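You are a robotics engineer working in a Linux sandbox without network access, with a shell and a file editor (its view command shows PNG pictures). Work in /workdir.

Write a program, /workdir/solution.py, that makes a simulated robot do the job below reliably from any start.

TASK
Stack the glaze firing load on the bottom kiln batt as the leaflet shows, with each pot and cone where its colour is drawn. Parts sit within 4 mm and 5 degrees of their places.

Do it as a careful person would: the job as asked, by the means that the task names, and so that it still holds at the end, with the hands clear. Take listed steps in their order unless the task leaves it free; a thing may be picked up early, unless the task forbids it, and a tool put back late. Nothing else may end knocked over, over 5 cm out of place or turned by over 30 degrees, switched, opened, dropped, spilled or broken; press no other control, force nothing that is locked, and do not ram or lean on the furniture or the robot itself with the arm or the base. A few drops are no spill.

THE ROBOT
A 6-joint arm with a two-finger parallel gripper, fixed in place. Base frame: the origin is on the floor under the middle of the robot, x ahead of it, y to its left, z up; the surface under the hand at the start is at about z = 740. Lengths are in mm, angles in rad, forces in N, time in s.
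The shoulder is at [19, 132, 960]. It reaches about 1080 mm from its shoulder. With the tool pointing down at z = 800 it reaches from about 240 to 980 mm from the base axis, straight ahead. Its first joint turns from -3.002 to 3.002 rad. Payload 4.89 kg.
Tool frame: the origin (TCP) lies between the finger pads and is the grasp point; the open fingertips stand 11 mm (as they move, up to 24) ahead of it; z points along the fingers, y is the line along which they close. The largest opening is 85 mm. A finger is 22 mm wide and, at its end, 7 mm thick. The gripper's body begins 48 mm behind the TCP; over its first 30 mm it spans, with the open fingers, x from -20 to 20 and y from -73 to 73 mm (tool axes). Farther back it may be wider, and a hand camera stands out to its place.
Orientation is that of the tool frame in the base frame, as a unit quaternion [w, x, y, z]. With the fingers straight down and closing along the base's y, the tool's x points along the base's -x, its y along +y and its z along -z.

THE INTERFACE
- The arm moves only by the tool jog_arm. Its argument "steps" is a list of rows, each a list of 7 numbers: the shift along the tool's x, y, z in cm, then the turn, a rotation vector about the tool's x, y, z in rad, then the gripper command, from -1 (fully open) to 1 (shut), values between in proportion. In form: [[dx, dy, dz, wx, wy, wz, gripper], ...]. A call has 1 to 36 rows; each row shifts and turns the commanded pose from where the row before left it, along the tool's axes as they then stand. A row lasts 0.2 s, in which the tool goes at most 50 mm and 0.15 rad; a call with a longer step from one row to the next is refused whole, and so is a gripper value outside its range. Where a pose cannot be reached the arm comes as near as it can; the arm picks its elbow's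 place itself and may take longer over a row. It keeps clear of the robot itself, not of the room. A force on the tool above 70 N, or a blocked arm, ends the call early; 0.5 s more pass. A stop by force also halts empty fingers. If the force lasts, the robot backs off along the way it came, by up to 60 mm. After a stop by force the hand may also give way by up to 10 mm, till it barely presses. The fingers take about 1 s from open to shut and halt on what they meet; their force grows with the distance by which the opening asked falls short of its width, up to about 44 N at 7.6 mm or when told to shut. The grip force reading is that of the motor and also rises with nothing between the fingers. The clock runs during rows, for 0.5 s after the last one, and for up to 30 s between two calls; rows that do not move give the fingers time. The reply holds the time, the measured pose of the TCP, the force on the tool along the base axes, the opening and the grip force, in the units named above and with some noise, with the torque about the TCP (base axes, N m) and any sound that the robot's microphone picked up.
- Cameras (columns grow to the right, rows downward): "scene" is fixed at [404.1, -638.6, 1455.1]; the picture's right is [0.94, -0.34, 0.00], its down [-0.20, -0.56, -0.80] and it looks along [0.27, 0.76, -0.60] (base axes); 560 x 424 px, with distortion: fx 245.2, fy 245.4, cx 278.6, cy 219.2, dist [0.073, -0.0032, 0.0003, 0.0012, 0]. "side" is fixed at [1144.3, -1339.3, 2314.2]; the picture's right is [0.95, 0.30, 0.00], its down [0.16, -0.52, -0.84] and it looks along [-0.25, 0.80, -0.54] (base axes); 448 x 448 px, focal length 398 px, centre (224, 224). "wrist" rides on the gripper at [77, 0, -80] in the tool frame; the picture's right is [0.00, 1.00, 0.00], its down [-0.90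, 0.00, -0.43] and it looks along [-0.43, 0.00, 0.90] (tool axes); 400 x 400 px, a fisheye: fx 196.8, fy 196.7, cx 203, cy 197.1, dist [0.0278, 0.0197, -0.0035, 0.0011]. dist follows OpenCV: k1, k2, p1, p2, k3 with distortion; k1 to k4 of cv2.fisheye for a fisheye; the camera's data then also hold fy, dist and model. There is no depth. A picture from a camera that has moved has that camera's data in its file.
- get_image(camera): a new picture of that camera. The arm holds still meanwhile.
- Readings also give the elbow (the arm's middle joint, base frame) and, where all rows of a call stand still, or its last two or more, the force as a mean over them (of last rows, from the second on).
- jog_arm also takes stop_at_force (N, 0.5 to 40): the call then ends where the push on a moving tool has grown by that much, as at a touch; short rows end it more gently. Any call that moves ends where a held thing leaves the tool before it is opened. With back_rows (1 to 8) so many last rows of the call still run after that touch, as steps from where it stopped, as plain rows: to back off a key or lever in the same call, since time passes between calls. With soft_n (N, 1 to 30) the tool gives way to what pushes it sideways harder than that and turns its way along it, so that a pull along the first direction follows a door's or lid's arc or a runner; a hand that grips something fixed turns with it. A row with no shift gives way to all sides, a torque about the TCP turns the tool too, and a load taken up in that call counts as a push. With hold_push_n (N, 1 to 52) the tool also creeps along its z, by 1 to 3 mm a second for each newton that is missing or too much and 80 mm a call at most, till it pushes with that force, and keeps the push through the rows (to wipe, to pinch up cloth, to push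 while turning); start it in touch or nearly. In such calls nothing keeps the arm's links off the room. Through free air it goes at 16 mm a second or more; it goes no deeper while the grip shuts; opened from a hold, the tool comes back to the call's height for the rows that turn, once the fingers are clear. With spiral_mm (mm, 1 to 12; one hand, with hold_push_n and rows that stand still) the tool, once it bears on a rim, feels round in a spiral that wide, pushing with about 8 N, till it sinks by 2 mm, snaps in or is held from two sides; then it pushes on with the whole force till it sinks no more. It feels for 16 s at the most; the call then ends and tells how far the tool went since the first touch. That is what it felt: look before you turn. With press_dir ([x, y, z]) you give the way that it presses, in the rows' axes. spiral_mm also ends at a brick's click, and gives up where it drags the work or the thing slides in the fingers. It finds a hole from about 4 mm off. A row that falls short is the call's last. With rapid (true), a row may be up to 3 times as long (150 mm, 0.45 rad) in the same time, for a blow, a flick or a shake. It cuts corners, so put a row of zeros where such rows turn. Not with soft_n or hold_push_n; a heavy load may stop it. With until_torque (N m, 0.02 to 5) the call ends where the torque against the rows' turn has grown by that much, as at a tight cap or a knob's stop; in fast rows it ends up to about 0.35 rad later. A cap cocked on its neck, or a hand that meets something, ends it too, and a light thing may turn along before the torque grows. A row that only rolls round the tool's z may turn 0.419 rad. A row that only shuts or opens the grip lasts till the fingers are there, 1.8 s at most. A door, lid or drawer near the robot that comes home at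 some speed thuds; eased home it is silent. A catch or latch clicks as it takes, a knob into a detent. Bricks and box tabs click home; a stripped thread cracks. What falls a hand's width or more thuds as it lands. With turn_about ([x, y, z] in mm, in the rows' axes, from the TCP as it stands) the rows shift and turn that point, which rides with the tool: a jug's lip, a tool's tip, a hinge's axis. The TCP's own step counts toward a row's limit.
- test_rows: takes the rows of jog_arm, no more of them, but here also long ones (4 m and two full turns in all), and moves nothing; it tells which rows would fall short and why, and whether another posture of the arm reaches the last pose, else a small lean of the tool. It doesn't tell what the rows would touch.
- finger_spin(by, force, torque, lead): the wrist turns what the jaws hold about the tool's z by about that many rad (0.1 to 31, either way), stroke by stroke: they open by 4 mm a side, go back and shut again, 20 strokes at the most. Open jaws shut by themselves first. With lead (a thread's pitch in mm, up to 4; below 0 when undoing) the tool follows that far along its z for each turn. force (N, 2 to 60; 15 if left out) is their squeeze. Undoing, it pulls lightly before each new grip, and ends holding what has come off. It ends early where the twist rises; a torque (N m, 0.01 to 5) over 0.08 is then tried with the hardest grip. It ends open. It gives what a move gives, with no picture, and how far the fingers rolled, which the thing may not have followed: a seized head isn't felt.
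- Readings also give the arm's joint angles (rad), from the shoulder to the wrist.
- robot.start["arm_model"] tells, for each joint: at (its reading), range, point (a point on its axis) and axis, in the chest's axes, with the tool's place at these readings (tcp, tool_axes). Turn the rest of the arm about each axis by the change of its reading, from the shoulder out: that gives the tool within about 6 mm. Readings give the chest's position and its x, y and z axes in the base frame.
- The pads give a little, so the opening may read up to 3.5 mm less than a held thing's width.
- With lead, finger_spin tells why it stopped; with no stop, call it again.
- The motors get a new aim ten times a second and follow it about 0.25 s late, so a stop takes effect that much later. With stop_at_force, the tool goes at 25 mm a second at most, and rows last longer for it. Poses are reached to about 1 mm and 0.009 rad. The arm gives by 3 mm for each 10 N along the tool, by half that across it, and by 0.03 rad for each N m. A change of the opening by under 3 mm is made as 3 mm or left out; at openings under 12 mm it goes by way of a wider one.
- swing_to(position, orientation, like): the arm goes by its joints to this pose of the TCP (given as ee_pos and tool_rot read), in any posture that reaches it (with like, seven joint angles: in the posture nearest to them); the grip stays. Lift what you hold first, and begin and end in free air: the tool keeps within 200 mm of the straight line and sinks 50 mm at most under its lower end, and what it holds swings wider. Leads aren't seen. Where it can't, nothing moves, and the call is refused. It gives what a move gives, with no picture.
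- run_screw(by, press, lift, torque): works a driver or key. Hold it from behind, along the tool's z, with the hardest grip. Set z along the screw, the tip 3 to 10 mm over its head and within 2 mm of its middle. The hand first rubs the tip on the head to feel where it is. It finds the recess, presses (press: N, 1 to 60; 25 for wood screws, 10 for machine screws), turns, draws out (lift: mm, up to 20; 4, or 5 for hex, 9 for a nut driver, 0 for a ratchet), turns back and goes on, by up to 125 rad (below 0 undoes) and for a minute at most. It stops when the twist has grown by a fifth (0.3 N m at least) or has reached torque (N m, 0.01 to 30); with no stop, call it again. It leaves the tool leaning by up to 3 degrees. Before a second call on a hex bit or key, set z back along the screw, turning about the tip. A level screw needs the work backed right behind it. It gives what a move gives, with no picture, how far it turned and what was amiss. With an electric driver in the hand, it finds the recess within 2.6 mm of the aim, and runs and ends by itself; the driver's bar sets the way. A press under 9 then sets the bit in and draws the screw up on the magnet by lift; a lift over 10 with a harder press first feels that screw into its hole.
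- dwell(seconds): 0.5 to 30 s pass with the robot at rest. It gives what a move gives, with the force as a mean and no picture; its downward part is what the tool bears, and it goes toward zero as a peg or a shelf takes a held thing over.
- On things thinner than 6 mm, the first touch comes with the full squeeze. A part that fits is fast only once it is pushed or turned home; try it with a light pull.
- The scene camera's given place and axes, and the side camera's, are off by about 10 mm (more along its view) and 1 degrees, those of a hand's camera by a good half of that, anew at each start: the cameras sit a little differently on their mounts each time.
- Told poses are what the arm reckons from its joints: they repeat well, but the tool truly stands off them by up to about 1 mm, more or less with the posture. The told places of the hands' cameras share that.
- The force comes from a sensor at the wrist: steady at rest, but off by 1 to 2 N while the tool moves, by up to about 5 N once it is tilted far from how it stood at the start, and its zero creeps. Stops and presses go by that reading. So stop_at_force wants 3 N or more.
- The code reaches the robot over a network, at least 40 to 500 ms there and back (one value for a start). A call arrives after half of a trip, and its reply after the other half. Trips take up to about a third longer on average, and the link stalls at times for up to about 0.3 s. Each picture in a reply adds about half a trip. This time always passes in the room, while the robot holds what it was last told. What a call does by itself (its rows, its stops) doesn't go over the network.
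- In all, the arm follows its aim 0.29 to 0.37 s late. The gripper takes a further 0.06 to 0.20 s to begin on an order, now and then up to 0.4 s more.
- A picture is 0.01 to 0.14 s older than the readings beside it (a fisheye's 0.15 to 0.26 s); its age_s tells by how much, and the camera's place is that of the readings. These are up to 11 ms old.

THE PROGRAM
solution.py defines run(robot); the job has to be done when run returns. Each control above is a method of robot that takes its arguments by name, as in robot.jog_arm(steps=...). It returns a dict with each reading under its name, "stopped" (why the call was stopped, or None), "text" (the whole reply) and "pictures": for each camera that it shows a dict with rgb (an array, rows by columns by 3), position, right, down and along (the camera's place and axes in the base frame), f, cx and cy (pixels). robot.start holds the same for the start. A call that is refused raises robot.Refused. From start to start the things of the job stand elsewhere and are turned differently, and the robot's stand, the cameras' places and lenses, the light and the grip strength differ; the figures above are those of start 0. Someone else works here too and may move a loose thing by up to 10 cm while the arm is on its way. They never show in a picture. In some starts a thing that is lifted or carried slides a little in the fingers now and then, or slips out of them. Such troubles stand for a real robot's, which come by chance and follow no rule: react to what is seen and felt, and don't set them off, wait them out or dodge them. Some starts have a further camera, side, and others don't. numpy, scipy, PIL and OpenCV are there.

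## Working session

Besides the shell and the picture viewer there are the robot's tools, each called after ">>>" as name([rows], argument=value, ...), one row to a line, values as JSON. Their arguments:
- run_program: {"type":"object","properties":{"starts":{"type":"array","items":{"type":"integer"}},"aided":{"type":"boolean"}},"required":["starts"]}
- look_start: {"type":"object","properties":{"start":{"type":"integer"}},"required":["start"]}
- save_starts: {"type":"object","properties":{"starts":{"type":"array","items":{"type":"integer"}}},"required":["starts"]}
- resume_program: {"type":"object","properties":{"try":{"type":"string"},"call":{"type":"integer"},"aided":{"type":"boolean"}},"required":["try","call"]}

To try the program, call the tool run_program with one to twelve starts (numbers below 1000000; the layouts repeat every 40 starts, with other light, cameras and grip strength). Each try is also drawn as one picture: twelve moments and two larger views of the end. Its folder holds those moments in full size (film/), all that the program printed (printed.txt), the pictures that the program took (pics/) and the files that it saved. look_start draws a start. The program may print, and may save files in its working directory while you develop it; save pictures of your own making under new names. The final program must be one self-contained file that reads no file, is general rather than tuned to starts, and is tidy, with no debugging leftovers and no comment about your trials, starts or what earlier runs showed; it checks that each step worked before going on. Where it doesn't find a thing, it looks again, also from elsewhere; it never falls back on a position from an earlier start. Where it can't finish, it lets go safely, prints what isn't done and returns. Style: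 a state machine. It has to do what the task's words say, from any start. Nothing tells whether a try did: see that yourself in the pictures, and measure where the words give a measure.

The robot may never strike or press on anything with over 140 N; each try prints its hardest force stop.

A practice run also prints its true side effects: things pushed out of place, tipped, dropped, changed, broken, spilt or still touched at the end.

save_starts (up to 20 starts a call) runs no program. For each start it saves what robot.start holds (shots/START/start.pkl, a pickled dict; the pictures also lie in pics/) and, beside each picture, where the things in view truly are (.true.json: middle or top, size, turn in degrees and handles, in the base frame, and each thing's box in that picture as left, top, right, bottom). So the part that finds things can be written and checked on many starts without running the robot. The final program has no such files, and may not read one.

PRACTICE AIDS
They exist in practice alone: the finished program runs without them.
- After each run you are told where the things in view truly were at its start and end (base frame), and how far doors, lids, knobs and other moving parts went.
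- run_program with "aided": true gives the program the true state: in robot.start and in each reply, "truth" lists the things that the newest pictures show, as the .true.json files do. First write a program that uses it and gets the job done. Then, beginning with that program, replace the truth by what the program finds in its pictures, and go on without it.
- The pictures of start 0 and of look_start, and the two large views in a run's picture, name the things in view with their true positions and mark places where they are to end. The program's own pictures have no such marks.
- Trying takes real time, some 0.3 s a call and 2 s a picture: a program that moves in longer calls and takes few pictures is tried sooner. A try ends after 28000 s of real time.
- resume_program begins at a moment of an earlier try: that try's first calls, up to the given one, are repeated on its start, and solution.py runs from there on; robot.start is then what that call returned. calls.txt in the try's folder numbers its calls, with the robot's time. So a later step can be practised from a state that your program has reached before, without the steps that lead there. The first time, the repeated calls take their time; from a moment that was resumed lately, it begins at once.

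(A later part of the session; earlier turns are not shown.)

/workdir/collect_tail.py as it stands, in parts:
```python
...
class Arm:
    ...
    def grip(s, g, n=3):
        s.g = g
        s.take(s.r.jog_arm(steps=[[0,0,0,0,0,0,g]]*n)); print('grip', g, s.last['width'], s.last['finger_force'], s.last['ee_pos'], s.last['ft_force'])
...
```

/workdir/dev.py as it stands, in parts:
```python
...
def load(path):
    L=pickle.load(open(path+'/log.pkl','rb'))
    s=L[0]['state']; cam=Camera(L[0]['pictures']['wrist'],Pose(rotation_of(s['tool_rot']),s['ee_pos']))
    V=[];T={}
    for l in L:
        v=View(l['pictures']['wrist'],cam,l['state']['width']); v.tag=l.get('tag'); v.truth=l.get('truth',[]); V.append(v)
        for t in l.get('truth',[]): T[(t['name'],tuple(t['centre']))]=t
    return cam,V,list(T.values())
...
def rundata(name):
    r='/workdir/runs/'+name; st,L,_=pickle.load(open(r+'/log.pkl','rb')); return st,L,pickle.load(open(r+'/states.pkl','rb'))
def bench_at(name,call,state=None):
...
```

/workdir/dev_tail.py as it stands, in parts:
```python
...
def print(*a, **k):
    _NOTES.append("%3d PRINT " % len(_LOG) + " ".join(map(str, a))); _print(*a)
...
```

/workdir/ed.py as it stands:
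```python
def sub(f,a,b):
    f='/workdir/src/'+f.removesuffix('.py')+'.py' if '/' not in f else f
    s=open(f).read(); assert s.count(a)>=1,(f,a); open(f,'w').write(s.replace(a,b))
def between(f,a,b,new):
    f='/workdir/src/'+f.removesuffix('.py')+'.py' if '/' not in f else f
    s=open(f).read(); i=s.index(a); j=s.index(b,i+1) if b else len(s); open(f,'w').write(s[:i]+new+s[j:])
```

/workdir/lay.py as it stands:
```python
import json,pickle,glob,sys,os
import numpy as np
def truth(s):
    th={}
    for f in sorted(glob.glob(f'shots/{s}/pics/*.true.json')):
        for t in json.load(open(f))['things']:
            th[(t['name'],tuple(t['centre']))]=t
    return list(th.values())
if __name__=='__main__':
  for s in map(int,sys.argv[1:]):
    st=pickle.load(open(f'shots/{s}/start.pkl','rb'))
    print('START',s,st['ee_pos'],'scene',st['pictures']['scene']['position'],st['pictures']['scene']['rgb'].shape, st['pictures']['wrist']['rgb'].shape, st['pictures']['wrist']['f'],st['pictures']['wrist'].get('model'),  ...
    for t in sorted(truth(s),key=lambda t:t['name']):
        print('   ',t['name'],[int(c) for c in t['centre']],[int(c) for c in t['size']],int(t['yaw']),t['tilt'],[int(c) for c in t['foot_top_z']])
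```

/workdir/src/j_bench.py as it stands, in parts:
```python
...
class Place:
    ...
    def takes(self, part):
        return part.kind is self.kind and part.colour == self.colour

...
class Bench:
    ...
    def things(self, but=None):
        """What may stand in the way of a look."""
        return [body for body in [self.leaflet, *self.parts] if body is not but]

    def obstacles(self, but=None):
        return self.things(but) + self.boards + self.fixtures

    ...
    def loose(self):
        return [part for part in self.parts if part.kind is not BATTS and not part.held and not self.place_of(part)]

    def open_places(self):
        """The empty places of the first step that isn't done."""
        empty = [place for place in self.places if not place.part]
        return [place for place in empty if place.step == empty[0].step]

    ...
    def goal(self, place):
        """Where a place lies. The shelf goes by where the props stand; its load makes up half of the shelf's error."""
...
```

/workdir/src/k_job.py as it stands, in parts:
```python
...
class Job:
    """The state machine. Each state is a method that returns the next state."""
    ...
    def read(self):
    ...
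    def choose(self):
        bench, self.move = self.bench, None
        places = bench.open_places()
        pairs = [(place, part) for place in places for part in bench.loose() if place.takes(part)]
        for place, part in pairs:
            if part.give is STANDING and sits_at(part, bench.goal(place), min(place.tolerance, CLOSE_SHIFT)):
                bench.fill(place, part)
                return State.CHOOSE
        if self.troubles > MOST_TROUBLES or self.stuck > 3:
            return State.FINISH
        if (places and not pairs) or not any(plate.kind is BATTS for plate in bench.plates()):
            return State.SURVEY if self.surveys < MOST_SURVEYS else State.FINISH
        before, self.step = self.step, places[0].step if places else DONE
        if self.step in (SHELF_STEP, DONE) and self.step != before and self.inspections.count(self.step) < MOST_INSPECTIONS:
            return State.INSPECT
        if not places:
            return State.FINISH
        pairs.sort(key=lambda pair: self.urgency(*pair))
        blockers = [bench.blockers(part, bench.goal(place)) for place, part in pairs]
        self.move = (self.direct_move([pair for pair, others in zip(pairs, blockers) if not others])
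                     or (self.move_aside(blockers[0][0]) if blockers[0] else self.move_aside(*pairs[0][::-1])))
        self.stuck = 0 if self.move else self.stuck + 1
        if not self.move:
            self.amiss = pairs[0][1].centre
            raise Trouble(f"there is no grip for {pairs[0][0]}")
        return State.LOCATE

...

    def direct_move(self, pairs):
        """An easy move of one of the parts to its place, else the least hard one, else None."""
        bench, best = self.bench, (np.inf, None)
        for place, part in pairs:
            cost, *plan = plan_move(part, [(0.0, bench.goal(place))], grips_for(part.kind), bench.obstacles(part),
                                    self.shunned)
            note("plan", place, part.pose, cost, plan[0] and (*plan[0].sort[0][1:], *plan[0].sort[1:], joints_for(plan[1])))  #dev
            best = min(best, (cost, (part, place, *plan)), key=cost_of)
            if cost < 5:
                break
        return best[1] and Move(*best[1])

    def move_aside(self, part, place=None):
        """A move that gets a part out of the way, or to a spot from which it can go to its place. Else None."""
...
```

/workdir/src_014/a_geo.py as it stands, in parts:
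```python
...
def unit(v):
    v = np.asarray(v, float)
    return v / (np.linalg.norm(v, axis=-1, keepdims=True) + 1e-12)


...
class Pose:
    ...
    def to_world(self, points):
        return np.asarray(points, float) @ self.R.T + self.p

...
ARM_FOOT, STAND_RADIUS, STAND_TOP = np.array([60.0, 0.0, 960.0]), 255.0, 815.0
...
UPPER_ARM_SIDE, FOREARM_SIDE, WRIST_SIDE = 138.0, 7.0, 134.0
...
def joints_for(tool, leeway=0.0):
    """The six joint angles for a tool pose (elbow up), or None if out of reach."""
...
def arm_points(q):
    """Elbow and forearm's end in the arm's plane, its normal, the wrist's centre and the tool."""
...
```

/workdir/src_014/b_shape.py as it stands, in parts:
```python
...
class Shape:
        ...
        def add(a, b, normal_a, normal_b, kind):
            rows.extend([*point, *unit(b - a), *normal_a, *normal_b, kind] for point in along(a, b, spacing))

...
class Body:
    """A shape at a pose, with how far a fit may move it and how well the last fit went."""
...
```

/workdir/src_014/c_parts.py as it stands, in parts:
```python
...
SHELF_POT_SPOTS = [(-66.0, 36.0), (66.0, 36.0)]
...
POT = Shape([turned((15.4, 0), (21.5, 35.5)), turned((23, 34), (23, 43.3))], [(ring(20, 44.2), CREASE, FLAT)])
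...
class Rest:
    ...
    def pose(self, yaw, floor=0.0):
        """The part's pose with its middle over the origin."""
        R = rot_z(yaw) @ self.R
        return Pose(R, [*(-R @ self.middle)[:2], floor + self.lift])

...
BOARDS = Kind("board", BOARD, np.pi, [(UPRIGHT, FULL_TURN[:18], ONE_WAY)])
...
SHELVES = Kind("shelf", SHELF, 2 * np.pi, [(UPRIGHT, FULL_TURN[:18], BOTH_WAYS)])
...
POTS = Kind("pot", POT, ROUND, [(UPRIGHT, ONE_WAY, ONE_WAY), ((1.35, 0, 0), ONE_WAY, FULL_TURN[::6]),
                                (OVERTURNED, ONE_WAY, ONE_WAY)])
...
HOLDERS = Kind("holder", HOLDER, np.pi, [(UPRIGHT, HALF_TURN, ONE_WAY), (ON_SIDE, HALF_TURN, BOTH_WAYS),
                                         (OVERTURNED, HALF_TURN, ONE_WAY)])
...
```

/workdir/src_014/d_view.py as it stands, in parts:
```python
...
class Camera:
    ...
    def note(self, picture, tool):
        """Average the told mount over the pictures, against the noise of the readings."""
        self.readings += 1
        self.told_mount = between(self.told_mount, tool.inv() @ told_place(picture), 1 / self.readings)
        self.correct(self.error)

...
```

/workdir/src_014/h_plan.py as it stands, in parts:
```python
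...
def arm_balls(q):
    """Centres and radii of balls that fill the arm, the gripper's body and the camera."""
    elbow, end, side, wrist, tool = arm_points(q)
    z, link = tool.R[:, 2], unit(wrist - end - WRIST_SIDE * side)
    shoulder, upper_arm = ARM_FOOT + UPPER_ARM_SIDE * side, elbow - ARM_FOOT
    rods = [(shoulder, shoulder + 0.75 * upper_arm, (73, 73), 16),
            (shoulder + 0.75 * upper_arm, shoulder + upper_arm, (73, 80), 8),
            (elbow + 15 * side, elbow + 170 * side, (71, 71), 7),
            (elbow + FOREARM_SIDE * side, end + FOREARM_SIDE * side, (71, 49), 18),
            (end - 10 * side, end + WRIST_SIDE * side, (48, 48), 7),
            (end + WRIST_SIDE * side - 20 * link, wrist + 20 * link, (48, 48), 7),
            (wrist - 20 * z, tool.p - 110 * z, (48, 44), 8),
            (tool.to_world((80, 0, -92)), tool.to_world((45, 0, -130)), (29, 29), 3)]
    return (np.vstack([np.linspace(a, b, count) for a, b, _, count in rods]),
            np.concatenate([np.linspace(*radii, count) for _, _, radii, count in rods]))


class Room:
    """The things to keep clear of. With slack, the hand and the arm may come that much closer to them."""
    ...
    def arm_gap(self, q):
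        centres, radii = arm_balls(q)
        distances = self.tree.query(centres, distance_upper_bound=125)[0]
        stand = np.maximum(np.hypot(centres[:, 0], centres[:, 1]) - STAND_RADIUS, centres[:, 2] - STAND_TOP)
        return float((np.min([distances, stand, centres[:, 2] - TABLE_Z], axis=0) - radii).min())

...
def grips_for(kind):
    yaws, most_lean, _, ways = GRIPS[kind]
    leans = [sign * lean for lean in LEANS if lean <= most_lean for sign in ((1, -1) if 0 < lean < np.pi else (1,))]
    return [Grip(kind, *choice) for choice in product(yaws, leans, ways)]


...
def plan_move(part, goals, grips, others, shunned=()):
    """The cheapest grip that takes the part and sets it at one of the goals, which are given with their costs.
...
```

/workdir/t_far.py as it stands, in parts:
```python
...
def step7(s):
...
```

```bash
cd /workdir && export OMP_NUM_THREADS=1 OPENBLAS_NUM_THREADS=1 && cat > t2.py <<'E'
from dev import *
import re,collections
C=collections.defaultdict(list); keys=collections.Counter()
for r in sorted(glob.glob('runs/01*_start*')):
    if not os.path.exists(r+'/log.pkl'): continue
    try: L=pickle.load(open(r+'/log.pkl','rb'))[1]
    except Exception as e: print(r,e); continue
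    for i,(n,k,o) in enumerate(L):
        for kk in o: keys[kk]+=1
        for l in o.get('text','').split('\n'):
            l2=re.sub(r'-?[\d.]+','#',l)[:110]
            C[l2].append((r[5:],i+1))
for l,v in sorted(C.items(),key=lambda x:-len(x[1])): print(len(v),l,v[:6] if len(v)<60 else '')
print(keys)
E
python t2.py
```

```text
14818 clock: # 
14818 ee_pos: [#, #, #] 
14818 tool_rot: [#, #, #, #] 
14818 ft_force: [#, #, #] 
14818 torque: [#, #, #] 
14818 width: # 
14818 finger_force: # 
14818 joint angles: [#, #, #, #, #, #, #] 
14818 elbow: [#, #, #] 
14818 joints allow a turn about the tool's z of: [#, #] 
14818 chest position: [#, #, #] 
14818 chest axes: [[#, #, #], [#, #, #], [#, #, #]] 
8304 mean force: [#, #, #] 
6080 taken 
1034 stopped in row #: the force on the tool changed by as much as was asked; the commanded pose now lies on the ro 
111 hardest press of base, trunk or arm so far: # N 
91 stops so far: # 
36 the upper arm leant on something, up to # N [('010_start21', 236), ('010_start21', 237), ('010_start21', 238), ('010_start21', 239), ('010_start21', 250), ('010_start21', 251)]
13 stopped in row #: the arm was blocked (upper arm on something outside); the commanded pose is now the measured [('010_start21', 264), ('010_start21', 275), ('010_start21', 286), ('010_start21', 297), ('010_start21', 308), ('010_start21', 319)]
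10 stopped in row #: the held thing left the tool; the commanded pose is now the measured one [('011_start13', 168), ('011_start9', 631), ('012_start36', 228), ('012_start36', 255), ('013_start138', 230), ('014_start102', 77)]
4 the forearm leant on something, up to # N [('013_start48', 227), ('013_start48', 228), ('017_start128', 291), ('017_start128', 292)]
1 out of reach, approached as far as the arm can: row # (row #: the arm would meet the robot's body; short by #  [('014_start59', 161)]
1 heard: crash [('017_start122', 240)]
Counter({'stopped': 20898, 'text': 20898, 'truth': 20898, 'pictures': 20898, 'clock': 14818, 'ee_pos': 14818, 'tool_rot': 14818, 'ft_force': 14818, 'torque': 14818, 'width': 14818, 'finger_force': 14818, 'joint angles': 14818, 'elbow': 14818, "joints allow a turn about the tool's z of": 14818, 'chest position': 14818, 'chest axes': 14818, 'mean force': 8304, 'taken': 6080, 'stopped in row 14': 252, 'stopped in row 15': 154, 'stopped in row 13': 138, 'hardest press of base, trunk or arm so far': 111, 'stops so far': 91, 'stopped in row 16': 87, 'stopped in row 17': 69, 'stopped in row 12': 55, 'stopped in row 11': 46, 'stopped in row 18': 42, 'stopped in row 10': 40, 'stopped in row 7': 30, 'stopped in row 6': 25, 'stopped in row 19': 24, 'stopped in row 4': 23, 'stopped in row 9': 17, 'stopped in row 8': 16, 'stopped in row 3': 14, 'stopped in row 20': 10, 'stopped in row 5': 8, 'the upper arm leant on something, up to 75 N': 4, 'the upper arm leant on something, up to 10 N': 4, 'the upper arm leant on something, up to 7 N': 4, 'the upper arm leant on something, up to 11 N': 3, 'stopped in row 1': 3, 'the upper arm leant on something, up to 64 N': 2, 'the upper arm leant on something, up to 78 N': 2, 'the upper arm leant on something, up to 71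 N': 2, 'the upper arm leant on something, up to 74 N': 2, 'the upper arm leant on something, up to 60 N': 1, 'the upper arm leant on something, up to 59 N': 1, 'the upper arm leant on something, up to 53 N': 1, 'the upper arm leant on something, up to 54 N': 1, 'the upper arm leant on something, up to 55 N': 1, 'the upper arm leant on something, up to 51 N': 1, 'the upper arm leant on something, up to 8 N': 1, 'the upper arm leant on something, up to 80 N': 1, 'the upper arm leant on something, up to 12 N': 1, 'the upper arm leant on something, up to 76 N': 1, 'the upper arm leant on something, up to 72 N': 1, 'the upper arm leant on something, up to 20 N': 1, 'the upper arm leant on something, up to 17 N': 1, 'stopped in row 2': 1, 'the forearm leant on something, up to 5 N': 1, 'the forearm leant on something, up to 6 N': 1, 'stopped in row 21': 1, 'stopped in row 28': 1, 'out of reach, approached as far as the arm can': 1, 'stopped in row 27': 1, 'heard': 1, 'the forearm leant on something, up to 15 N': 1, 'the forearm leant on something, up to 7 N': 1})
```

```bash
cd /workdir && export OMP_NUM_THREADS=1 OPENBLAS_NUM_THREADS=1 && cat > t_rods.py <<'E'
from dev import *
out=[]
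def rods(q):
    elbow,end,side,wrist,tool=arm_points(q); z,link=tool.R[:,2],unit(wrist-end-WRIST_SIDE*side); sh=ARM_FOOT+UPPER_ARM_SIDE*side
    return dict(upper=(sh,sh+elbow-ARM_FOOT),elbow=(elbow+7*side,elbow+138*side),fore=(elbow+7*side,end+7*side),w1=(end+7*side,end+134*side),w2=(end+134*side,wrist),w3=(wrist,tool.p-110*z)),side
for r in sorted(glob.glob('runs/01[2-7]_start*')):
    name=r[5:]
    if not os.path.exists(r+'/states.pkl'): continue
    st,L,S=rundata(name); S2=[s for s in S if s[2]]; lastc=None
    for i,(n,k,o) in enumerate(L):
        if n!='jog_arm' or i<60: continue
        c=[s[0] for s in S if s[0]<=i+1][-1]
        if c!=lastc:
            try: B=bench_at(name,i+1)
            except Exception as e: continue
            lastc=c; obs=[b for b in B.things() if not getattr(b,'held',False) and b is not B.mine]; P=[b.pose.to_world(b.shape.skin) for b in obs]; who=np.concatenate([[j]*len(p) for j,p in enumerate(P)]); P=np.vstack(P); hi=P[:,2]>790; P=P[hi]; who=who[hi]
        q=np.delete(o['joint angles'],2); R,side=rods(q)
        for key,(a,b) in R.items():
            u=unit(b-a); ln=np.linalg.norm(b-a); s=(P-a)@u; d=np.linalg.norm(P-a-np.clip(s,0,ln)[:,None]*u,axis=1); j=d.argmin()
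            if d[j]<100: out.append((key,round(d[j],1),round(s[j]),round(ln),round((P[j]-a)@side),name,i+1,getattr(obs[who[j]],'kind',BOARDS).name,'LEANT' if 'leant' in o['text'] else ''))
    rundata.cache_clear()
pickle.dump(out,open('v/rods.pkl','wb'))
for key in ('upper','elbow','fore','w1','w2','w3'):
    seen=set(); n=0
    for o in sorted(x for x in out if x[0]==key):
        if (o[5],o[8]) not in seen and n<9: print(*o); n+=1
        seen.add((o[5],o[8]))
E
time python t_rods.py
```

```text
Traceback (most recent call last):
  File "/workdir/t_rods.py", line 9, in <module>
    st,L,S=rundata(name); S2=[s for s in S if s[2]]; lastc=None
           ~~~~~~~^^^^^^
  File "/workdir/dev.py", line 86, in rundata
    r='/workdir/runs/'+name; st,L,_=pickle.load(open(r+'/log.pkl','rb')); return st,L,pickle.load(open(r+'/states.pkl','rb'))
                                                                                      ~~~~~~~~~~~^^^^^^^^^^^^^^^^^^^^^^^^^^^^
EOFError: Ran out of input

real	0m1.284s
user	0m1.036s
sys	0m0.156s
```

```bash
cd /workdir && export OMP_NUM_THREADS=1 OPENBLAS_NUM_THREADS=1 && python - <<'E'
s=open('t_rods.py').read()
s=s.replace("    st,L,S=rundata(name); S2=[s for s in S if s[2]]; lastc=None","    try: st,L,S=rundata(name)\n    except Exception: continue\n    lastc=None")
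open('t_rods.py','w').write(s)
E
time python t_rods.py
```

```text
upper 79.5 344 425 -2 016_start41 223 board 
upper 82.2 310 425 16 015_start7 75 board 
upper 83.4 389 425 4 013_start66 242 board 
upper 84.1 400 425 -11 013_start61 223 board 
upper 84.3 333 425 5 014_start102 245 board 
upper 84.9 324 425 3 016_start28 226 board 
upper 86.0 358 425 13 016_start20 62 board 
upper 86.2 423 425 1 013_start138 229 board 
upper 86.3 292 425 19 016_start31 85 board 
elbow 83.7 3 131 3 013_start138 229 board 
elbow 84.1 -1 131 -1 014_start178 274 board 
elbow 85.7 48 131 48 016_start24 227 board 
elbow 86.9 113 131 113 013_start61 223 board 
elbow 88.6 -2 131 -2 013_start76 239 board 
elbow 88.9 83 131 83 013_start51 245 board 
elbow 89.7 65 131 65 012_start9 239 board 
elbow 90.5 -5 131 -5 013_start78 224 board 
elbow 90.5 70 131 70 017_start129 258 board 
fore 53.8 409 392 -8 017_start128 291 pot LEANT
fore 60.7 406 392 -23 013_start48 228 pot LEANT
fore 69.2 433 392 -1 013_start61 224 shelf 
fore 70.4 45 392 3 013_start138 229 board 
fore 70.5 392 392 -16 017_start126 70 board 
fore 72.5 48 392 -1 014_start178 249 board 
fore 72.7 418 392 12 014_start65 242 pot 
fore 73.1 386 392 -11 015_start7 81 board 
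fore 73.3 83 392 6 017_start128 310 board 
w1 53.8 -8 127 -8 017_start128 291 pot LEANT
w1 60.7 -23 127 -23 013_start48 228 pot LEANT
w1 69.2 -1 127 -1 013_start61 224 shelf 
w1 70.5 -16 127 -16 017_start126 70 board 
w1 70.9 24 127 24 014_start65 242 pot 
w1 72.6 54 127 54 013_start76 227 pot 
w1 73.1 -16 127 -16 015_start7 81 board 
w1 74.3 14 127 14 017_start123 326 pot 
w1 74.4 -18 127 -18 014_start63 257 pot 
w2 65.3 53 100 -16 017_start120 344 cone 
w2 74.7 -38 100 22 014_start65 143 board 
w2 79.0 -10 100 66 014_start70 158 board 
w2 79.6 16 100 77 017_start122 173 board 
w2 80.3 -32 100 -32 013_start76 227 pot 
w2 85.5 -53 100 -20 013_start62 150 board 
w2 87.4 -54 100 -20 014_start102 159 board 
w2 88.4 -20 100 1 014_start59 165 board 
w2 91.5 -58 100 -40 015_start37 76 prop 
w3 33.8 135 132 122 012_start9 173 prop 
w3 35.8 164 132 156 012_start5 170 prop 
w3 53.3 125 132 54 017_start120 344 shelf 
w3 61.3 146 132 31 015_start152 229 shelf 
w3 62.0 169 132 8 013_start61 224 cone 
w3 63.6 180 132 15 013_start138 229 cone 
w3 64.0 160 132 -54 017_start125 168 pot 
w3 64.3 163 132 -56 014_start65 167 pot 
w3 64.9 172 132 10 013_start48 228 cone LEANT
real	0m36.905s
user	0m34.902s
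sys	0m1.357s
```

```bash
cd /workdir && export OMP_NUM_THREADS=1 OPENBLAS_NUM_THREADS=1 && cp -r src src_017 && cat ed.py && python - <<'E'
from ed import *
sub('h_plan','''            (elbow + FOREARM_SIDE * side, end + FOREARM_SIDE * side, (71, 49), 18),
            (end - 10 * side, end + WRIST_SIDE * side, (48, 48), 7),
            (end + WRIST_SIDE * side - 20 * link, wrist + 20 * link, (48, 48), 7),
            (wrist - 20 * z, tool.p - 110 * z, (48, 44), 8),
''','''            (elbow + FOREARM_SIDE * side, end + FOREARM_SIDE * side, (71, 70), 18),
            (end, end + WRIST_SIDE * side, (68, 64), 7),
            (end + WRIST_SIDE * side - 15 * link, wrist, (64, 62), 7),
            (wrist - 15 * z, wrist + 30 * z, (62, 58), 3),
            (wrist, tool.p - 110 * z, (52, 44), 7),
''')
E
cat > t_plans.py <<'E'
from dev import *
import k_job,re
def latest(s):
    for r in sorted(glob.glob('runs/01[2-7]_start*'),reverse=True):
        if int(r.split('start')[1])%40==s and not r.startswith('runs/017') and os.path.exists(r+'/states.pkl') and os.path.getsize(r+'/states.pkl')>1000: return r[5:]
def job(B):
    J=k_job.Job.__new__(k_job.Job); J.bench=B; J.shunned=[]; return J
if __name__=='__main__':
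  for s in map(int,sys.argv[1:]):
    name=latest(s)
    if not name: print(s,'none'); continue
    st,L,S=rundata(name); o=[]; t0=time.time(); done=set()
    for c,n,D in S:
        if n.lower()!='locate' or c in done: continue
        done.add(c); B=bench_at(name,c,n); p=B.mine; places=[pl for pl in B.open_places() if pl.takes(p)]
        if not places: o.append(p.kind.name[:3]+':aside'); continue
        cost=min(plan_move(p,[(0.0,B.goal(pl))],grips_for(p.kind),B.obstacles(p))[0] for pl in places[:1])
        if cost>3: o.append('%s%d:%.1f'%(p.kind.name[:3],places[0].step,cost))
    print(s,name,*o,round(time.time()-t0),'s',flush=True); rundata.cache_clear()
E
(python t_plans.py $(seq 0 2 39) > v/p0.txt 2>&1 &) ; python t_plans.py $(seq 1 2 39) > v/p1.txt 2>&1; sleep 20; sort -n v/p0.txt v/p1.txt
```

```text
def sub(f,a,b):
    f='/workdir/src/'+f.removesuffix('.py')+'.py' if '/' not in f else f
    s=open(f).read(); assert s.count(a)>=1,(f,a); open(f,'w').write(s.replace(a,b))
def between(f,a,b,new):
    f='/workdir/src/'+f.removesuffix('.py')+'.py' if '/' not in f else f
    s=open(f).read(); i=s.index(a); j=s.index(b,i+1) if b else len(s); open(f,'w').write(s[:i]+new+s[j:])
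0 none
1 016_start41 hol7:4.5 37 s
2 none
3 none
4 none
5 012_start5 1 s
6 none
7 015_start7 pro4:inf 36 s
8 013_start48 hol7:inf con8:3.2 con8:3.3 33 s
9 012_start9 1 s
10 015_start10 hol7:3.9 35 s
11 013_start51 hol7:inf 52 s
12 015_start12 36 s
13 012_start13 3 s
14 015_start14 37 s
15 none
16 015_start16 38 s
17 015_start17 35 s
18 014_start178 hol7:inf hol7:inf hol7:inf 32 s
19 014_start59 pro4:inf pro4:inf hol7:inf 36 s
20 016_start20 33 s
21 013_start61 hol7:inf hol7:inf 31 s
22 014_start102 35 s
23 014_start63 hol7:4.5 28 s
24 016_start24 hol7:inf 31 s
25 014_start65 pro4:inf hol7:inf 26 s
26 013_start66 set2:3.2 hol7:inf hol7:inf 34 s
27 none
28 016_start28 hol7:3.8 30 s
29 none
30 014_start70 35 s
31 016_start31 36 s
32 015_start152 hol7:5.2 31 s
33 014_start73 31 s
34 016_start34 37 s
35 016_start35 hol7:inf hol7:inf 31 s
37 015_start37 hol7:3.2 36 s
39 016_start39 37 s
```

```bash
cd /workdir && export OMP_NUM_THREADS=1 OPENBLAS_NUM_THREADS=1 && python - <<'E'
from ed import *
between('h_plan','            (elbow + FOREARM_SIDE * side, end','            (tool.to_world((80','''            (elbow + FOREARM_SIDE * side, end + FOREARM_SIDE * side, (69, 67), 18),
            (end, end + WRIST_SIDE * side, (60, 58), 7),
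            (end + WRIST_SIDE * side - 20 * link, wrist, (58, 58), 7),
            (wrist - 20 * z, tool.p - 110 * z, (58, 44), 8),
''')
E
for r in 015_start7 013_start48 013_start51 014_start178 014_start59 013_start61 016_start24 014_start65 013_start66 016_start35; do echo $r; grep -E "plan (step|aside|drag)" runs/$r/notes.txt | grep -E "aside|drag|inf|holder" | cut -c1-190; done; cat t_feas.py | head -30
```

```text
015_start7
169  760 plan step 4: white prop at [0.0, 58.0] on the batt <646.5 -84.9 753.0 y85.1 t90.0> inf None
169  781 plan aside prop 3.90 (48 5 0.00 7.00 1.57 False 40.00 [-0.35 0.65 1.73 2.38 1.57 -0.26] <629.9 -475.1 753.0 y-80.5 t90.0>)
257 1143 plan step 7: terracotta holder at [0.0, -48.0] on the shelf <932.8 191.6 749.0 y-124.5 t0.0> 0.77 (2.00 None 0.00 7.00 -0.14 0.00 [0.03 1.15 0.75 1.98 1.46 2.21])
270 1206 plan step 8: white cone at [0.0, 0.0] on the holder <821.4 219.6 749.0 y-27.2 t0.0> 1.99 (15.00 None 0.00 4.00 0.00 0.00 [0.11 0.91 1.16 2.07 1.57 0.58])
289 1298 plan step 8: grey cone at [36.0, 0.0] on the holder <819.4 279.8 749.0 y-29.6 t0.0> 2.00 (15.00 None 0.00 4.00 0.00 0.00 [0.18 0.95 1.08 2.04 1.57 0.70])
307 1386 plan step 8: red cone at [-36.0, 0.0] on the holder <817.7 339.4 749.0 y91.0 t0.0> 2.00 (15.00 None 0.00 4.00 0.00 4.19 [0.26 1.00 0.98 1.98 1.57 0.76])
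013_start48
223 1390 plan step 7: terracotta holder at [0.0, -48.0] on the shelf <995.1 426.2 749.0 y-163.0 t0.0> inf None
223 1400 plan aside holder 8.74 (2.00 None 42 7.00 -0.59 0.00 True 48.88 [0.25 1.24 0.80 2.61 1.40 2.89] <755.8 -195.1 749.0 y105.8 t0.0>)
235 1496 plan step 7: terracotta holder at [0.0, -48.0] on the shelf <755.2 -194.1 749.0 y-73.8 t0.0> 0.64 (2.00 None 0.00 7.00 0.00 0.00 [-0.46 0.79 1.45 2.24 1.57 0.83])
248 1569 plan step 8: white cone at [0.0, 0.0] on the holder <881.1 362.0 749.0 y85.7 t0.0> 2.25 (15.00 None 0.00 4.00 0.14 4.19 [0.29 1.16 0.68 1.94 1.68 0.89])
266 1667 plan step 8: grey cone at [36.0, 0.0] on the holder <884.0 422.2 749.0 y-29.3 t0.0> 2.73 (15.00 None 0.00 4.00 0.28 0.00 [0.39 1.22 0.61 2.00 1.79 0.88])
284 1765 plan step 8: red cone at [-36.0, 0.0] on the holder <890.3 484.3 749.0 y114.2 t0.0> 2.92 (15.00 None 0.00 4.00 -0.42 2.09 [0.33 1.20 0.74 2.28 1.33 2.56])
292 1800 plan step 8: red cone at [-36.0, 0.0] on the holder <887.2 481.7 749.0 y86.5 t0.0> 2.91 (15.00 None 0.00 4.00 0.42 5.24 [0.38 1.17 0.80 2.39 1.54 -0.08])
326 1978 plan step 7: terracotta holder at [0.0, -48.0] on the shelf <843.6 63.9 825.5 y4.1 t0.0> 0.68 (2.00 None 0.00 7.00 0.00 0.00 [-0.09 0.83 1.14 1.97 1.57 -0.16])
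013_start51
241 1493 plan step 7: terracotta holder at [0.0, -48.0] on the shelf <918.6 447.2 749.0 y117.2 t0.0> inf None
241 1505 plan aside holder 7.20 (2.00 None 0 7.00 -0.59 3.14 True 78.65 [0.22 1.25 0.71 2.31 1.08 2.22] <691.9 -158.1 749.0 y-14.0 t0.0>)
253 1587 plan step 7: terracotta holder at [0.0, -48.0] on the shelf <694.3 -158.6 749.0 y165.3 t0.0> 0.84 (2.00 None 0.00 7.00 0.00 3.14 [-0.45 0.67 1.69 2.36 1.57 -0.20])
266 1668 plan step 8: white cone at [0.0, 0.0] on the holder <818.3 317.1 749.0 y-28.4 t0.0> 2.04 (15.00 None 0.00 4.00 0.00 0.00 [0.23 0.98 1.02 2.01 1.57 0.73])
284 1764 plan step 8: red cone at [-36.0, 0.0] on the holder <815.4 436.5 749.0 y-146.3 t0.0> 2.25 (15.00 None 0.00 4.00 0.00 5.24 [0.37 1.13 0.73 1.86 1.57 -2.31])
301 1849 plan step 8: grey cone at [36.0, 0.0] on the holder <816.9 376.6 749.0 y-26.0 t0.0> 2.22 (15.00 None 0.00 4.00 0.00 1.05 [0.31 1.05 0.89 1.94 1.57 -0.29])
014_start178
244 1303 plan step 7: terracotta holder at [0.0, -48.0] on the shelf <439.5 948.4 749.0 y-163.8 t0.0> inf None
244 1310 plan aside holder inf None
244 1322 plan drag 3.67 ([36.00 0.00 11.00] <403.6 932.6 785.9 y77.0 t142.8> [1.04 1.26 0.76 2.65 1.39 2.90] <426.7 934.2 749.0 y-147.5 t0.0>)
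257 1398 plan step 7: terracotta holder at [0.0, -48.0] on the shelf <429.9 932.1 749.0 y-155.1 t0.0> inf None
257 1403 plan aside holder 7.75 (2.00 None -30 7.00 0.59 3.14 True 66.72 [1.07 1.23 0.82 2.64 1.56 -0.02] <710.5 346.1 749.0 y88.7 t0.0>)
257 1413 plan drag 2.56 ([36.00 0.00 11.00] <396.9 916.4 786.6 y-117.4 t154.2> [1.08 1.25 0.67 2.37 1.56 -0.01] <416.6 916.1 749.0 y-141.1 t0.0>)
270 1488 plan step 7: terracotta holder at [0.0, -48.0] on the shelf <420.8 916.6 749.0 y-147.4 t0.0> 5.98 (2.00 None -32 7.00 0.42 3.14 [1.13 1.27 0.63 2.25 1.79 0.52])
283 1559 plan step 8: white cone at [0.0, 0.0] on the holder <436.9 791.2 749.0 y14.0 t0.0> 2.06 (15.00 None 0.00 4.00 0.00 3.14 [0.97 1.14 0.70 1.84 1.57 -2.42])
299 1633 plan step 8: grey cone at [36.0, 0.0] on the holder <393.0 832.2 749.0 y18.5 t0.0> 2.21 (15.00 None 0.00 4.00 -0.14 3.14 [1.07 1.15 0.72 1.97 1.67 -2.40])
315 1705 plan step 8: red cone at [-36.0, 0.0] on the holder <349.7 873.1 749.0 y-102.7 t0.0> 2.22 (15.00 None 0.00 4.00 0.14 3.14 [1.10 1.20 0.63 1.96 1.54 -0.25])
014_start59
241 1385 plan step 7: terracotta holder at [0.0, -48.0] on the shelf <950.1 296.8 749.0 y131.6 t0.0> inf None
241 1395 plan aside holder 5.59 (2.00 None 0 7.00 -0.59 0.00 True 48.88 [0.29 1.23 0.77 2.41 2.02 -2.36] <687.3 -245.8 749.0 y-21.4 t0.0>)
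257 1508 plan step 7: terracotta holder at [0.0, -48.0] on the shelf <684.2 -244.7 749.0 y-22.6 t0.0> 0.84 (2.00 None 0.00 7.00 0.00 0.00 [-0.57 0.69 1.63 2.33 1.57 -0.18])
270 1594 plan step 8: white cone at [0.0, 0.0] on the holder <830.0 355.8 749.0 y92.5 t0.0> 2.05 (15.00 None 0.00 4.00 0.00 4.19 [0.27 1.05 0.88 1.93 1.57 0.75])
288 1677 plan step 8: grey cone at [36.0, 0.0] on the holder <828.9 416.2 749.0 y-22.8 t0.0> 2.27 (15.00 None 0.00 4.00 0.00 3.14 [0.34 1.14 0.71 1.85 1.57 -2.40])
307 1760 plan step 8: red cone at [-36.0, 0.0] on the holder <828.0 476.4 749.0 y87.9 t0.0> 2.33 (15.00 None 0.00 4.00 0.14 5.24 [0.41 1.14 0.74 2.02 1.56 -0.08])
335 1843 plan step 7: terracotta holder at [0.0, -48.0] on the shelf <824.0 100.9 825.5 y92.6 t0.0> 0.88 (2.00 None 0.00 7.00 0.00 3.14 [-0.04 0.79 1.21 2.00 1.57 1.48])
013_start61
218 1326 plan step 7: terracotta holder at [0.0, -48.0] on the shelf <937.0 508.1 749.0 y103.7 t0.0> inf None
218 1333 plan aside holder inf None
218 1360 plan drag 3.26 ([-36.82 3.20 13.00] <935.7 466.6 787.2 y35.3 t137.0> [0.30 1.25 0.84 2.82 1.36 2.91] <921.1 488.6 749.0 y72.4 t0.0>)
231 1458 plan step 7: terracotta holder at [0.0, -48.0] on the shelf <912.6 492.6 749.0 y84.3 t0.0> inf None
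231 1478 plan aside holder 6.31 (2.00 None 0 7.00 -0.59 3.14 True 66.72 [0.32 1.24 0.79 2.56 1.30 2.73] <741.9 -203.6 749.0 y104.8 t0.0>)
244 1562 plan step 7: terracotta holder at [0.0, -48.0] on the shelf <741.8 -204.8 749.0 y104.2 t0.0> 0.63 (2.00 None 0.00 7.00 0.00 3.14 [-0.48 0.77 1.49 2.26 1.57 0.84])
257 1641 plan step 8: white cone at [0.0, 0.0] on the holder <846.5 381.5 749.0 y102.0 t0.0> 2.05 (15.00 None 0.00 4.00 0.00 5.24 [0.30 1.14 0.71 1.85 1.57 -0.43])
273 1727 plan step 8: grey cone at [36.0, 0.0] on the holder <835.5 440.4 749.0 y-19.5 t0.0> 2.18 (15.00 None 0.00 4.00 0.00 3.14 [0.36 1.20 0.58 1.78 1.57 -2.44])
292 1825 plan step 8: red cone at [-36.0, 0.0] on the holder <824.7 499.2 749.0 y97.3 t0.0> 2.16 (15.00 None 0.00 4.00 0.14 5.24 [0.42 1.17 0.68 1.99 1.54 -0.22])
315 1938 plan step 7: terracotta holder at [0.0, -48.0] on the shelf <800.6 179.0 825.5 y-179.5 t0.0> 0.67 (2.00 None 0.00 7.00 0.00 3.14 [0.06 0.77 1.25 2.02 1.57 0.05])
016_start24
223 1099 plan step 7: terracotta holder at [0.0, -48.0] on the shelf <929.3 363.4 749.0 y131.3 t0.0> inf None
223 1106 plan aside holder 5.45 (2.00 None 0 7.00 -0.59 0.00 True 48.88 [0.38 1.26 0.69 2.32 2.05 -2.27] <711.0 -307.8 749.0 y96.2 t0.0>)
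235 1153 plan step 7: terracotta holder at [0.0, -48.0] on the shelf <710.7 -307.4 749.0 y96.3 t0.0> 0.68 (2.00 None 0.00 7.00 0.00 3.14 [-0.63 0.78 1.46 2.24 1.57 0.83])
248 1224 plan step 8: white cone at [0.0, 0.0] on the holder <834.3 222.6 749.0 y88.4 t0.0> 2.04 (15.00 None 0.00 4.00 0.00 5.24 [0.12 0.95 1.10 2.04 1.57 -0.38])
265 1291 plan step 8: grey cone at [36.0, 0.0] on the holder <836.8 282.8 749.0 y90.8 t0.0> 2.04 (15.00 None 0.00 4.00 0.00 5.24 [0.19 1.00 0.99 1.99 1.57 -0.35])
280 1343 plan step 8: red cone at [-36.0, 0.0] on the holder <841.0 342.6 749.0 y80.6 t0.0> 2.05 (15.00 None 0.00 4.00 0.00 1.05 [0.25 1.07 0.86 1.92 1.57 -2.20])
014_start65
157  889 plan step 4: white prop at [88.0, -58.0] on the batt <647.2 -218.7 814.4 y144.7 t179.7> inf None
157  910 plan aside prop 3.98 (48 5 0.00 7.00 -2.36 False 40.00 [-0.88 0.66 2.09 2.93 0.80 -1.32] <715.8 -194.0 762.0 y-57.3 t90.0>)
236 1326 plan step 7: terracotta holder at [0.0, -48.0] on the shelf <940.3 480.1 749.0 y-101.5 t0.0> inf None
236 1336 plan aside holder 8.66 (2.00 None 30 7.00 -0.59 0.00 True 66.72 [0.28 1.23 0.80 2.59 1.34 2.78] <741.5 -185.1 749.0 y106.3 t0.0>)
236 1349 plan drag 0.92 ([36.00 0.00 11.00] <930.4 443.0 786.4 y34.2 t148.5> [0.29 1.22 0.79 2.53 1.41 2.88] <917.9 456.3 749.0 y-124.4 t0.0>)
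249 1438 plan step 7: terracotta holder at [0.0, -48.0] on the shelf <915.2 461.5 749.0 y-113.1 t0.0> 2.91 (2.00 None 18 7.00 -0.56 0.00 [0.23 1.21 0.79 2.35 1.13 2.28])
263 1512 plan step 8: white cone at [0.0, 0.0] on the holder <824.6 398.6 749.0 y-33.2 t0.0> 2.07 (15.00 None 0.00 4.00 0.00 0.00 [0.32 1.10 0.80 1.89 1.57 0.90])
281 1593 plan step 8: grey cone at [36.0, 0.0] on the holder <828.6 458.4 749.0 y-33.8 t0.0> 2.43 (15.00 None 0.00 4.00 -0.14 5.24 [0.35 1.16 0.68 1.90 1.44 1.99])
298 1671 plan step 8: red cone at [-36.0, 0.0] on the holder <832.7 518.5 749.0 y87.2 t0.0> 2.65 (15.00 None 0.00 4.00 0.28 5.24 [0.45 1.15 0.78 2.21 1.56 -0.03])
013_start66
225 1446 plan step 7: terracotta holder at [0.0, -48.0] on the shelf <959.0 425.1 749.0 y106.3 t0.0> inf None
225 1455 plan aside holder inf None
225 1476 plan drag 1.05 ([-36.00 0.00 11.00] <964.4 387.0 785.9 y37.6 t142.8> [0.20 1.23 0.81 2.65 1.30 2.77] <942.8 409.2 749.0 y73.0 t0.0>)
238 1552 plan step 7: terracotta holder at [0.0, -48.0] on the shelf <936.0 411.8 749.0 y85.6 t0.0> inf None
238 1562 plan aside holder 7.93 (2.00 None 42 7.00 -0.42 3.14 True 48.88 [0.16 1.24 0.64 2.09 1.21 2.11] <746.9 -226.2 749.0 y133.6 t0.0>)
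250 1665 plan step 7: terracotta holder at [0.0, -48.0] on the shelf <745.6 -226.0 749.0 y133.4 t0.0> 0.70 (2.00 None 0.00 7.00 0.00 3.14 [-0.51 0.79 1.45 2.24 1.57 0.31])
263 1754 plan step 8: white cone at [0.0, 0.0] on the holder <886.8 278.3 749.0 y-26.5 t0.0> 2.11 (15.00 None 0.00 4.00 0.00 1.05 [0.17 1.13 0.72 1.85 1.57 -0.41])
282 1845 plan step 8: grey cone at [36.0, 0.0] on the holder <884.1 338.0 749.0 y92.4 t0.0> 2.25 (15.00 None 0.00 4.00 0.00 1.05 [0.24 1.20 0.59 1.79 1.57 -2.42])
300 1952 plan step 8: red cone at [-36.0, 0.0] on the holder <881.3 397.8 749.0 y-150.1 t0.0> 2.21 (15.00 None 0.00 4.00 0.14 3.14 [0.30 1.17 0.68 1.99 1.54 -0.22])
016_start35
231 1107 plan step 7: terracotta holder at [0.0, -48.0] on the shelf <933.9 355.6 749.0 y123.6 t0.0> inf None
231 1115 plan aside holder 6.24 (2.00 None 0 7.00 -0.59 0.00 True 66.72 [0.34 1.20 0.86 2.55 1.92 -2.57] <715.3 -244.9 749.0 y131.3 t0.0>)
231 1119 plan drag 0.56 ([-36.00 -0.00 11.00] <953.2 325.5 786.6 y-167.1 t154.2> [0.21 1.17 0.84 2.46 1.56 -0.02] <918.2 347.9 749.0 y87.0 t0.0>)
244 1162 plan step 7: terracotta holder at [0.0, -48.0] on the shelf <910.0 347.9 749.0 y108.1 t0.0> inf None
244 1171 plan aside holder 6.30 (2.00 None 15 7.00 -0.59 3.14 True 48.88 [0.07 1.24 0.66 1.90 0.98 1.59] <715.3 -244.9 749.0 y131.3 t0.0>)
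256 1231 plan step 7: terracotta holder at [0.0, -48.0] on the shelf <715.9 -243.8 749.0 y131.8 t0.0> 0.82 (2.00 None 0.00 7.00 0.00 3.14 [-0.55 0.75 1.53 2.28 1.57 0.29])
271 1287 plan step 7: terracotta holder at [0.0, -48.0] on the shelf <713.4 -243.0 749.0 y130.1 t0.0> 0.82 (2.00 None 0.00 7.00 0.00 3.14 [-0.55 0.74 1.54 2.28 1.57 0.32])
284 1346 plan step 8: white cone at [0.0, 0.0] on the holder <862.5 337.2 749.0 y-26.9 t0.0> 2.09 (15.00 None 0.00 4.00 0.00 0.00 [0.24 1.12 0.74 1.86 1.57 0.71])
300 1393 plan step 8: grey cone at [36.0, 0.0] on the holder <860.9 390.5 754.0 y-13.6 t6.7> 2.60 (15.00 None 0.00 4.00 0.14 1.05 [0.31 1.17 0.64 1.86 1.59 -0.50])
410 1800 plan step 8: red cone at [-36.0, 0.0] on the holder <863.5 456.7 749.0 y90.9 t0.0> 2.49 (15.00 None 0.00 4.00 0.14 5.24 [0.37 1.22 0.59 1.94 1.55 -0.17])
425 1861 plan step 8: grey cone at [36.0, 0.0] on the holder <758.6 -187.4 749.0 y-128.9 t0.0> 2.14 (15.00 None 0.00 4.00 0.00 3.14 [-0.45 0.77 1.45 2.21 1.57 -1.34])
433 1893 plan step 8: grey cone at [36.0, 0.0] on the holder <761.6 -186.5 749.0 y-79.7 t0.0> 2.14 (15.00 None 0.00 4.00 0.00 1.05 [-0.44 0.78 1.43 2.21 1.57 -0.10])
455 1986 plan step 7: terracotta holder at [0.0, -48.0] on the shelf <898.9 151.6 825.5 y125.2 t0.0> 0.89 (2.00 None 0.00 7.00 0.14 3.14 [0.06 0.98 0.88 1.94 1.69 1.01])
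from dev import *
from lay import truth
def layout(s):
    T=truth(s); batt=Part(BATTS,'white',tpose(named(T,'batt')[0])); sh=Part(SHELVES,'white',tpose(named(T,'shelf')[0]))
    lp={0:(561,62,88),32:(584,71,88.6),2:(591,123,87),4:(563,-23,89.5),5:(561,99,91.3),9:(556,129,80.3),21:(557,176,84.8),15:(612,58,87.6),18:(366,476,146.8),13:(856,29,-87)}.get(s)
    if lp is None: lp=(sh.pose.p[0]-150,sh.pose.p[1]-330,88)
    L=Body(LEAFLET,Pose(rot_z(np.radians(lp[2]))@rot([LEAFLET_SLOPE,0,0]),[lp[0],lp[1],743.5]))
    P={}
    for t in T:
        for k in(SETTERS,POTS,PROPS,HOLDERS,CONES):
            if t['name'].split()[-1]==k.name:
                R=rot_z(np.radians(t['yaw']))
                if t['tilt']>50: R=R@rot([0,np.radians(t['tilt']),0])
                c=np.array(t['centre'],float); p=c-R@k.shape.middle
                if t['tilt']<3: p[2]=t['foot_top_z'][0]
                P.setdefault(k,[]).append(Part(k,t['name'].split()[0],Pose(R,p))); P[k][-1].t=t['tilt']
    c=P.get(CONES,[])
    if len(c)==2: c.append(Part(CONES,'grey',Pose(c[0].pose.R,(c[0].pose.p+c[1].pose.p)/2))); c[-1].t=0
    return batt,sh,L,P
if __name__=='__main__':
  for s in map(int,sys.argv[1:]):
    t0=time.time(); batt,sh,L,P=layout(s); sh.t=0
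    B=batt.pose; S=B@flat_pose(0,0,12+PROP_HEIGHT); H=S@flat_pose(*HOLDER_SPOT,8)
    pots={p.colour:p for p in P[POTS]}; cones={p.colour:p for p in P[CONES]}
    jobs=[(p,B@flat_pose(*x,12)) for p,x in zip(P[SETTERS],SETTER_SPOTS)]+[(pots.get(c),B@flat_pose(*x,17)) for c,x in zip(['blue','yellow','teal'],SETTER_SPOTS)]+[(p,B@flat_pose(*x,12)) for p,x in zip(P[PROPS],STUD_SPOTS)]+[(sh,S)]+[(pots.get(c),S@flat_pose(*x,8)) for c,x in zip(['pink','green'],SHELF_POT_SPOTS)]+[(P[HOLDERS][0],H)]+[(cones.get(c),H@flat_pose(*x,4)) for c,x in zip(['red','white','grey'],CONE_SPOTS)]
    allb=[batt,sh,L]+sum(P.values(),[]); o=[]
    for p,g in jobs:
        if p is None: continue
        cost,grip,tool=plan_move(p,g,[b for b in allb if b is not p])
        r=np.linalg.norm((p.centre-ARM_FOOT)[:2]); az=np.arctan2(p.centre[1],p.centre[0]-60)
```

```bash
cd /workdir && export OMP_NUM_THREADS=1 OPENBLAS_NUM_THREADS=1 && (python t_plans.py 7 8 11 18 19 36 > v/p0.txt 2>&1 &) ; python t_plans.py 21 24 25 26 35 38 > v/p1.txt 2>&1; sleep 15; sort -n v/p0.txt v/p1.txt; cat lay.py | head -20
```

```text
36 013_start76 hol7:inf hol7:inf 42 s
7 015_start7 pro4:inf 61 s
8 013_start48 hol7:inf con8:3.1 con8:3.1 33 s
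11 013_start51 hol7:inf 41 s
18 014_start178 hol7:inf hol7:inf hol7:6.1 32 s
19 014_start59 hol7:inf 28 s
21 013_start61 hol7:inf hol7:inf 42 s
24 016_start24 hol7:inf 35 s
25 014_start65 pro4:inf hol7:inf 38 s
26 013_start66 set2:3.2 hol7:inf hol7:inf 27 s
35 016_start35 hol7:inf hol7:inf 32 s
38 013_start78 hol7:inf 28 s
38 013_start78 hol7:inf 51 s
import json,pickle,glob,sys,os
import numpy as np
def truth(s):
    th={}
    for f in sorted(glob.glob(f'shots/{s}/pics/*.true.json')):
        for t in json.load(open(f))['things']:
            th[(t['name'],tuple(t['centre']))]=t
    return list(th.values())
if __name__=='__main__':
  for s in map(int,sys.argv[1:]):
    st=pickle.load(open(f'shots/{s}/start.pkl','rb'))
    print('START',s,st['ee_pos'],'scene',st['pictures']['scene']['position'],st['pictures']['scene']['rgb'].shape, st['pictures']['wrist']['rgb'].shape, st['pictures']['wrist']['f'],st['pictures']['wrist'].get('model'), st['chest position'])
    for t in sorted(truth(s),key=lambda t:t['name']):
        print('   ',t['name'],[int(c) for c in t['centre']],[int(c) for c in t['size']],int(t['yaw']),t['tilt'],[int(c) for c in t['foot_top_z']])
```

```bash
cd /workdir && export OMP_NUM_THREADS=1 OPENBLAS_NUM_THREADS=1 && python - <<'E'
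from ed import *
sub('k_job','''        self.move = (self.direct_move([pair for pair, others in zip(pairs, blockers) if not others])
''','''        self.move = (self.early_move(places)
                     or self.direct_move([pair for pair, others in zip(pairs, blockers) if not others])
''')
sub('k_job','''    def direct_move(self, pairs):
''','''    def early_move(self, places):
        """Pots on the shelf may bar the arm's way to a far holder: a move that fetches it nearer first, or None."""
        bench = self.bench
        pots = [Body(POT, bench.goal(place)) for place in places if place.kind is POTS and place.base is SHELVES]
        place = next(place for place in bench.places if place.kind is HOLDERS)
        holder = next((part for part in bench.loose() if place.takes(part)), None)
        if holder is None or len(pots) < len(SHELF_POT_SPOTS):
            return None
        cost = plan_move(holder, [(0.0, bench.goal(place))], grips_for(HOLDERS), bench.obstacles(holder) + pots)[0]
        note("look ahead", cost)  #dev
        return self.move_aside(holder, place) if cost > 6 else None

    def direct_move(self, pairs):
''')
E
cat > t_early.py <<'E'
from t_far import *
import k_job
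from t_plans import job
for s in map(int,sys.argv[1:]):
    t0=time.time(); B,H,known=step7(s); o=[s,known]
    for pl in B.places:
        if pl.step==6:
            p=pl.part; pl.part=None; B.parts.remove(p)
    J=job(B)
    for k in range(4):
        m=J.early_move(B.open_places())
        if not m: break
        if isinstance(m.grip,Hook): o+=['drag',round(np.linalg.norm(m.goal.to_world(m.grip.spot)-H.pose.to_world(m.grip.spot)))]
        else: o+=['aside',round(m.grip.cost,1),m.grip.rough,round(m.grip.opening)]
        o+=['gap',round(Room(B.obstacles(H)).arm_gap(joints_for(m.tool))),'|']
        H.pose=m.goal
    pots=[Body(POT,B.goal(pl)) for pl in B.open_places()]
    o+=['then',round(plan_move(H,[(0.0,B.goal(B.places[-4]))],grips_for(HOLDERS),B.obstacles(H)+pots)[0],1)]
    print(*o,round(time.time()-t0),'s',flush=True)
E
(python t_early.py 2 3 8 9 11 15 18 19 > v/p0.txt 2>&1 &) ; python t_early.py 21 24 25 26 35 36 38 0 > v/p1.txt 2>&1; sleep 30; sort -n v/p0.txt v/p1.txt
```

```text
0 True then 1.1 0 s
2 True drag 40 gap 36 | then 1.3 12 s
3 True drag 40 gap 45 | then 1.3 13 s
8 True drag 40 gap 4 | then 4.4 15 s
9 True drag 40 gap 16 | then 2.6 12 s
11 True drag 40 gap 37 | then 2.1 11 s
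15 True drag 40 gap 25 | then 2.5 34 s
18 True drag 30 gap 4 | aside 4.5 True 49 gap 12 | then 0.6 14 s
21 True drag 40 gap 6 | then 5.2 17 s
24 True aside 3.1 True 49 gap 13 | then 0.7 7 s
25 True drag 40 gap 16 | then 2.3 14 s
26 True drag 40 gap 12 | then 4.7 9 s
35 True drag 40 gap 17 | then 3.0 14 s
36 True drag 40 gap 12 | aside 3.1 True 49 gap 10 | then 0.8 20 s
38 True aside 4.0 True 49 gap 9 | then 0.7 6 s
```

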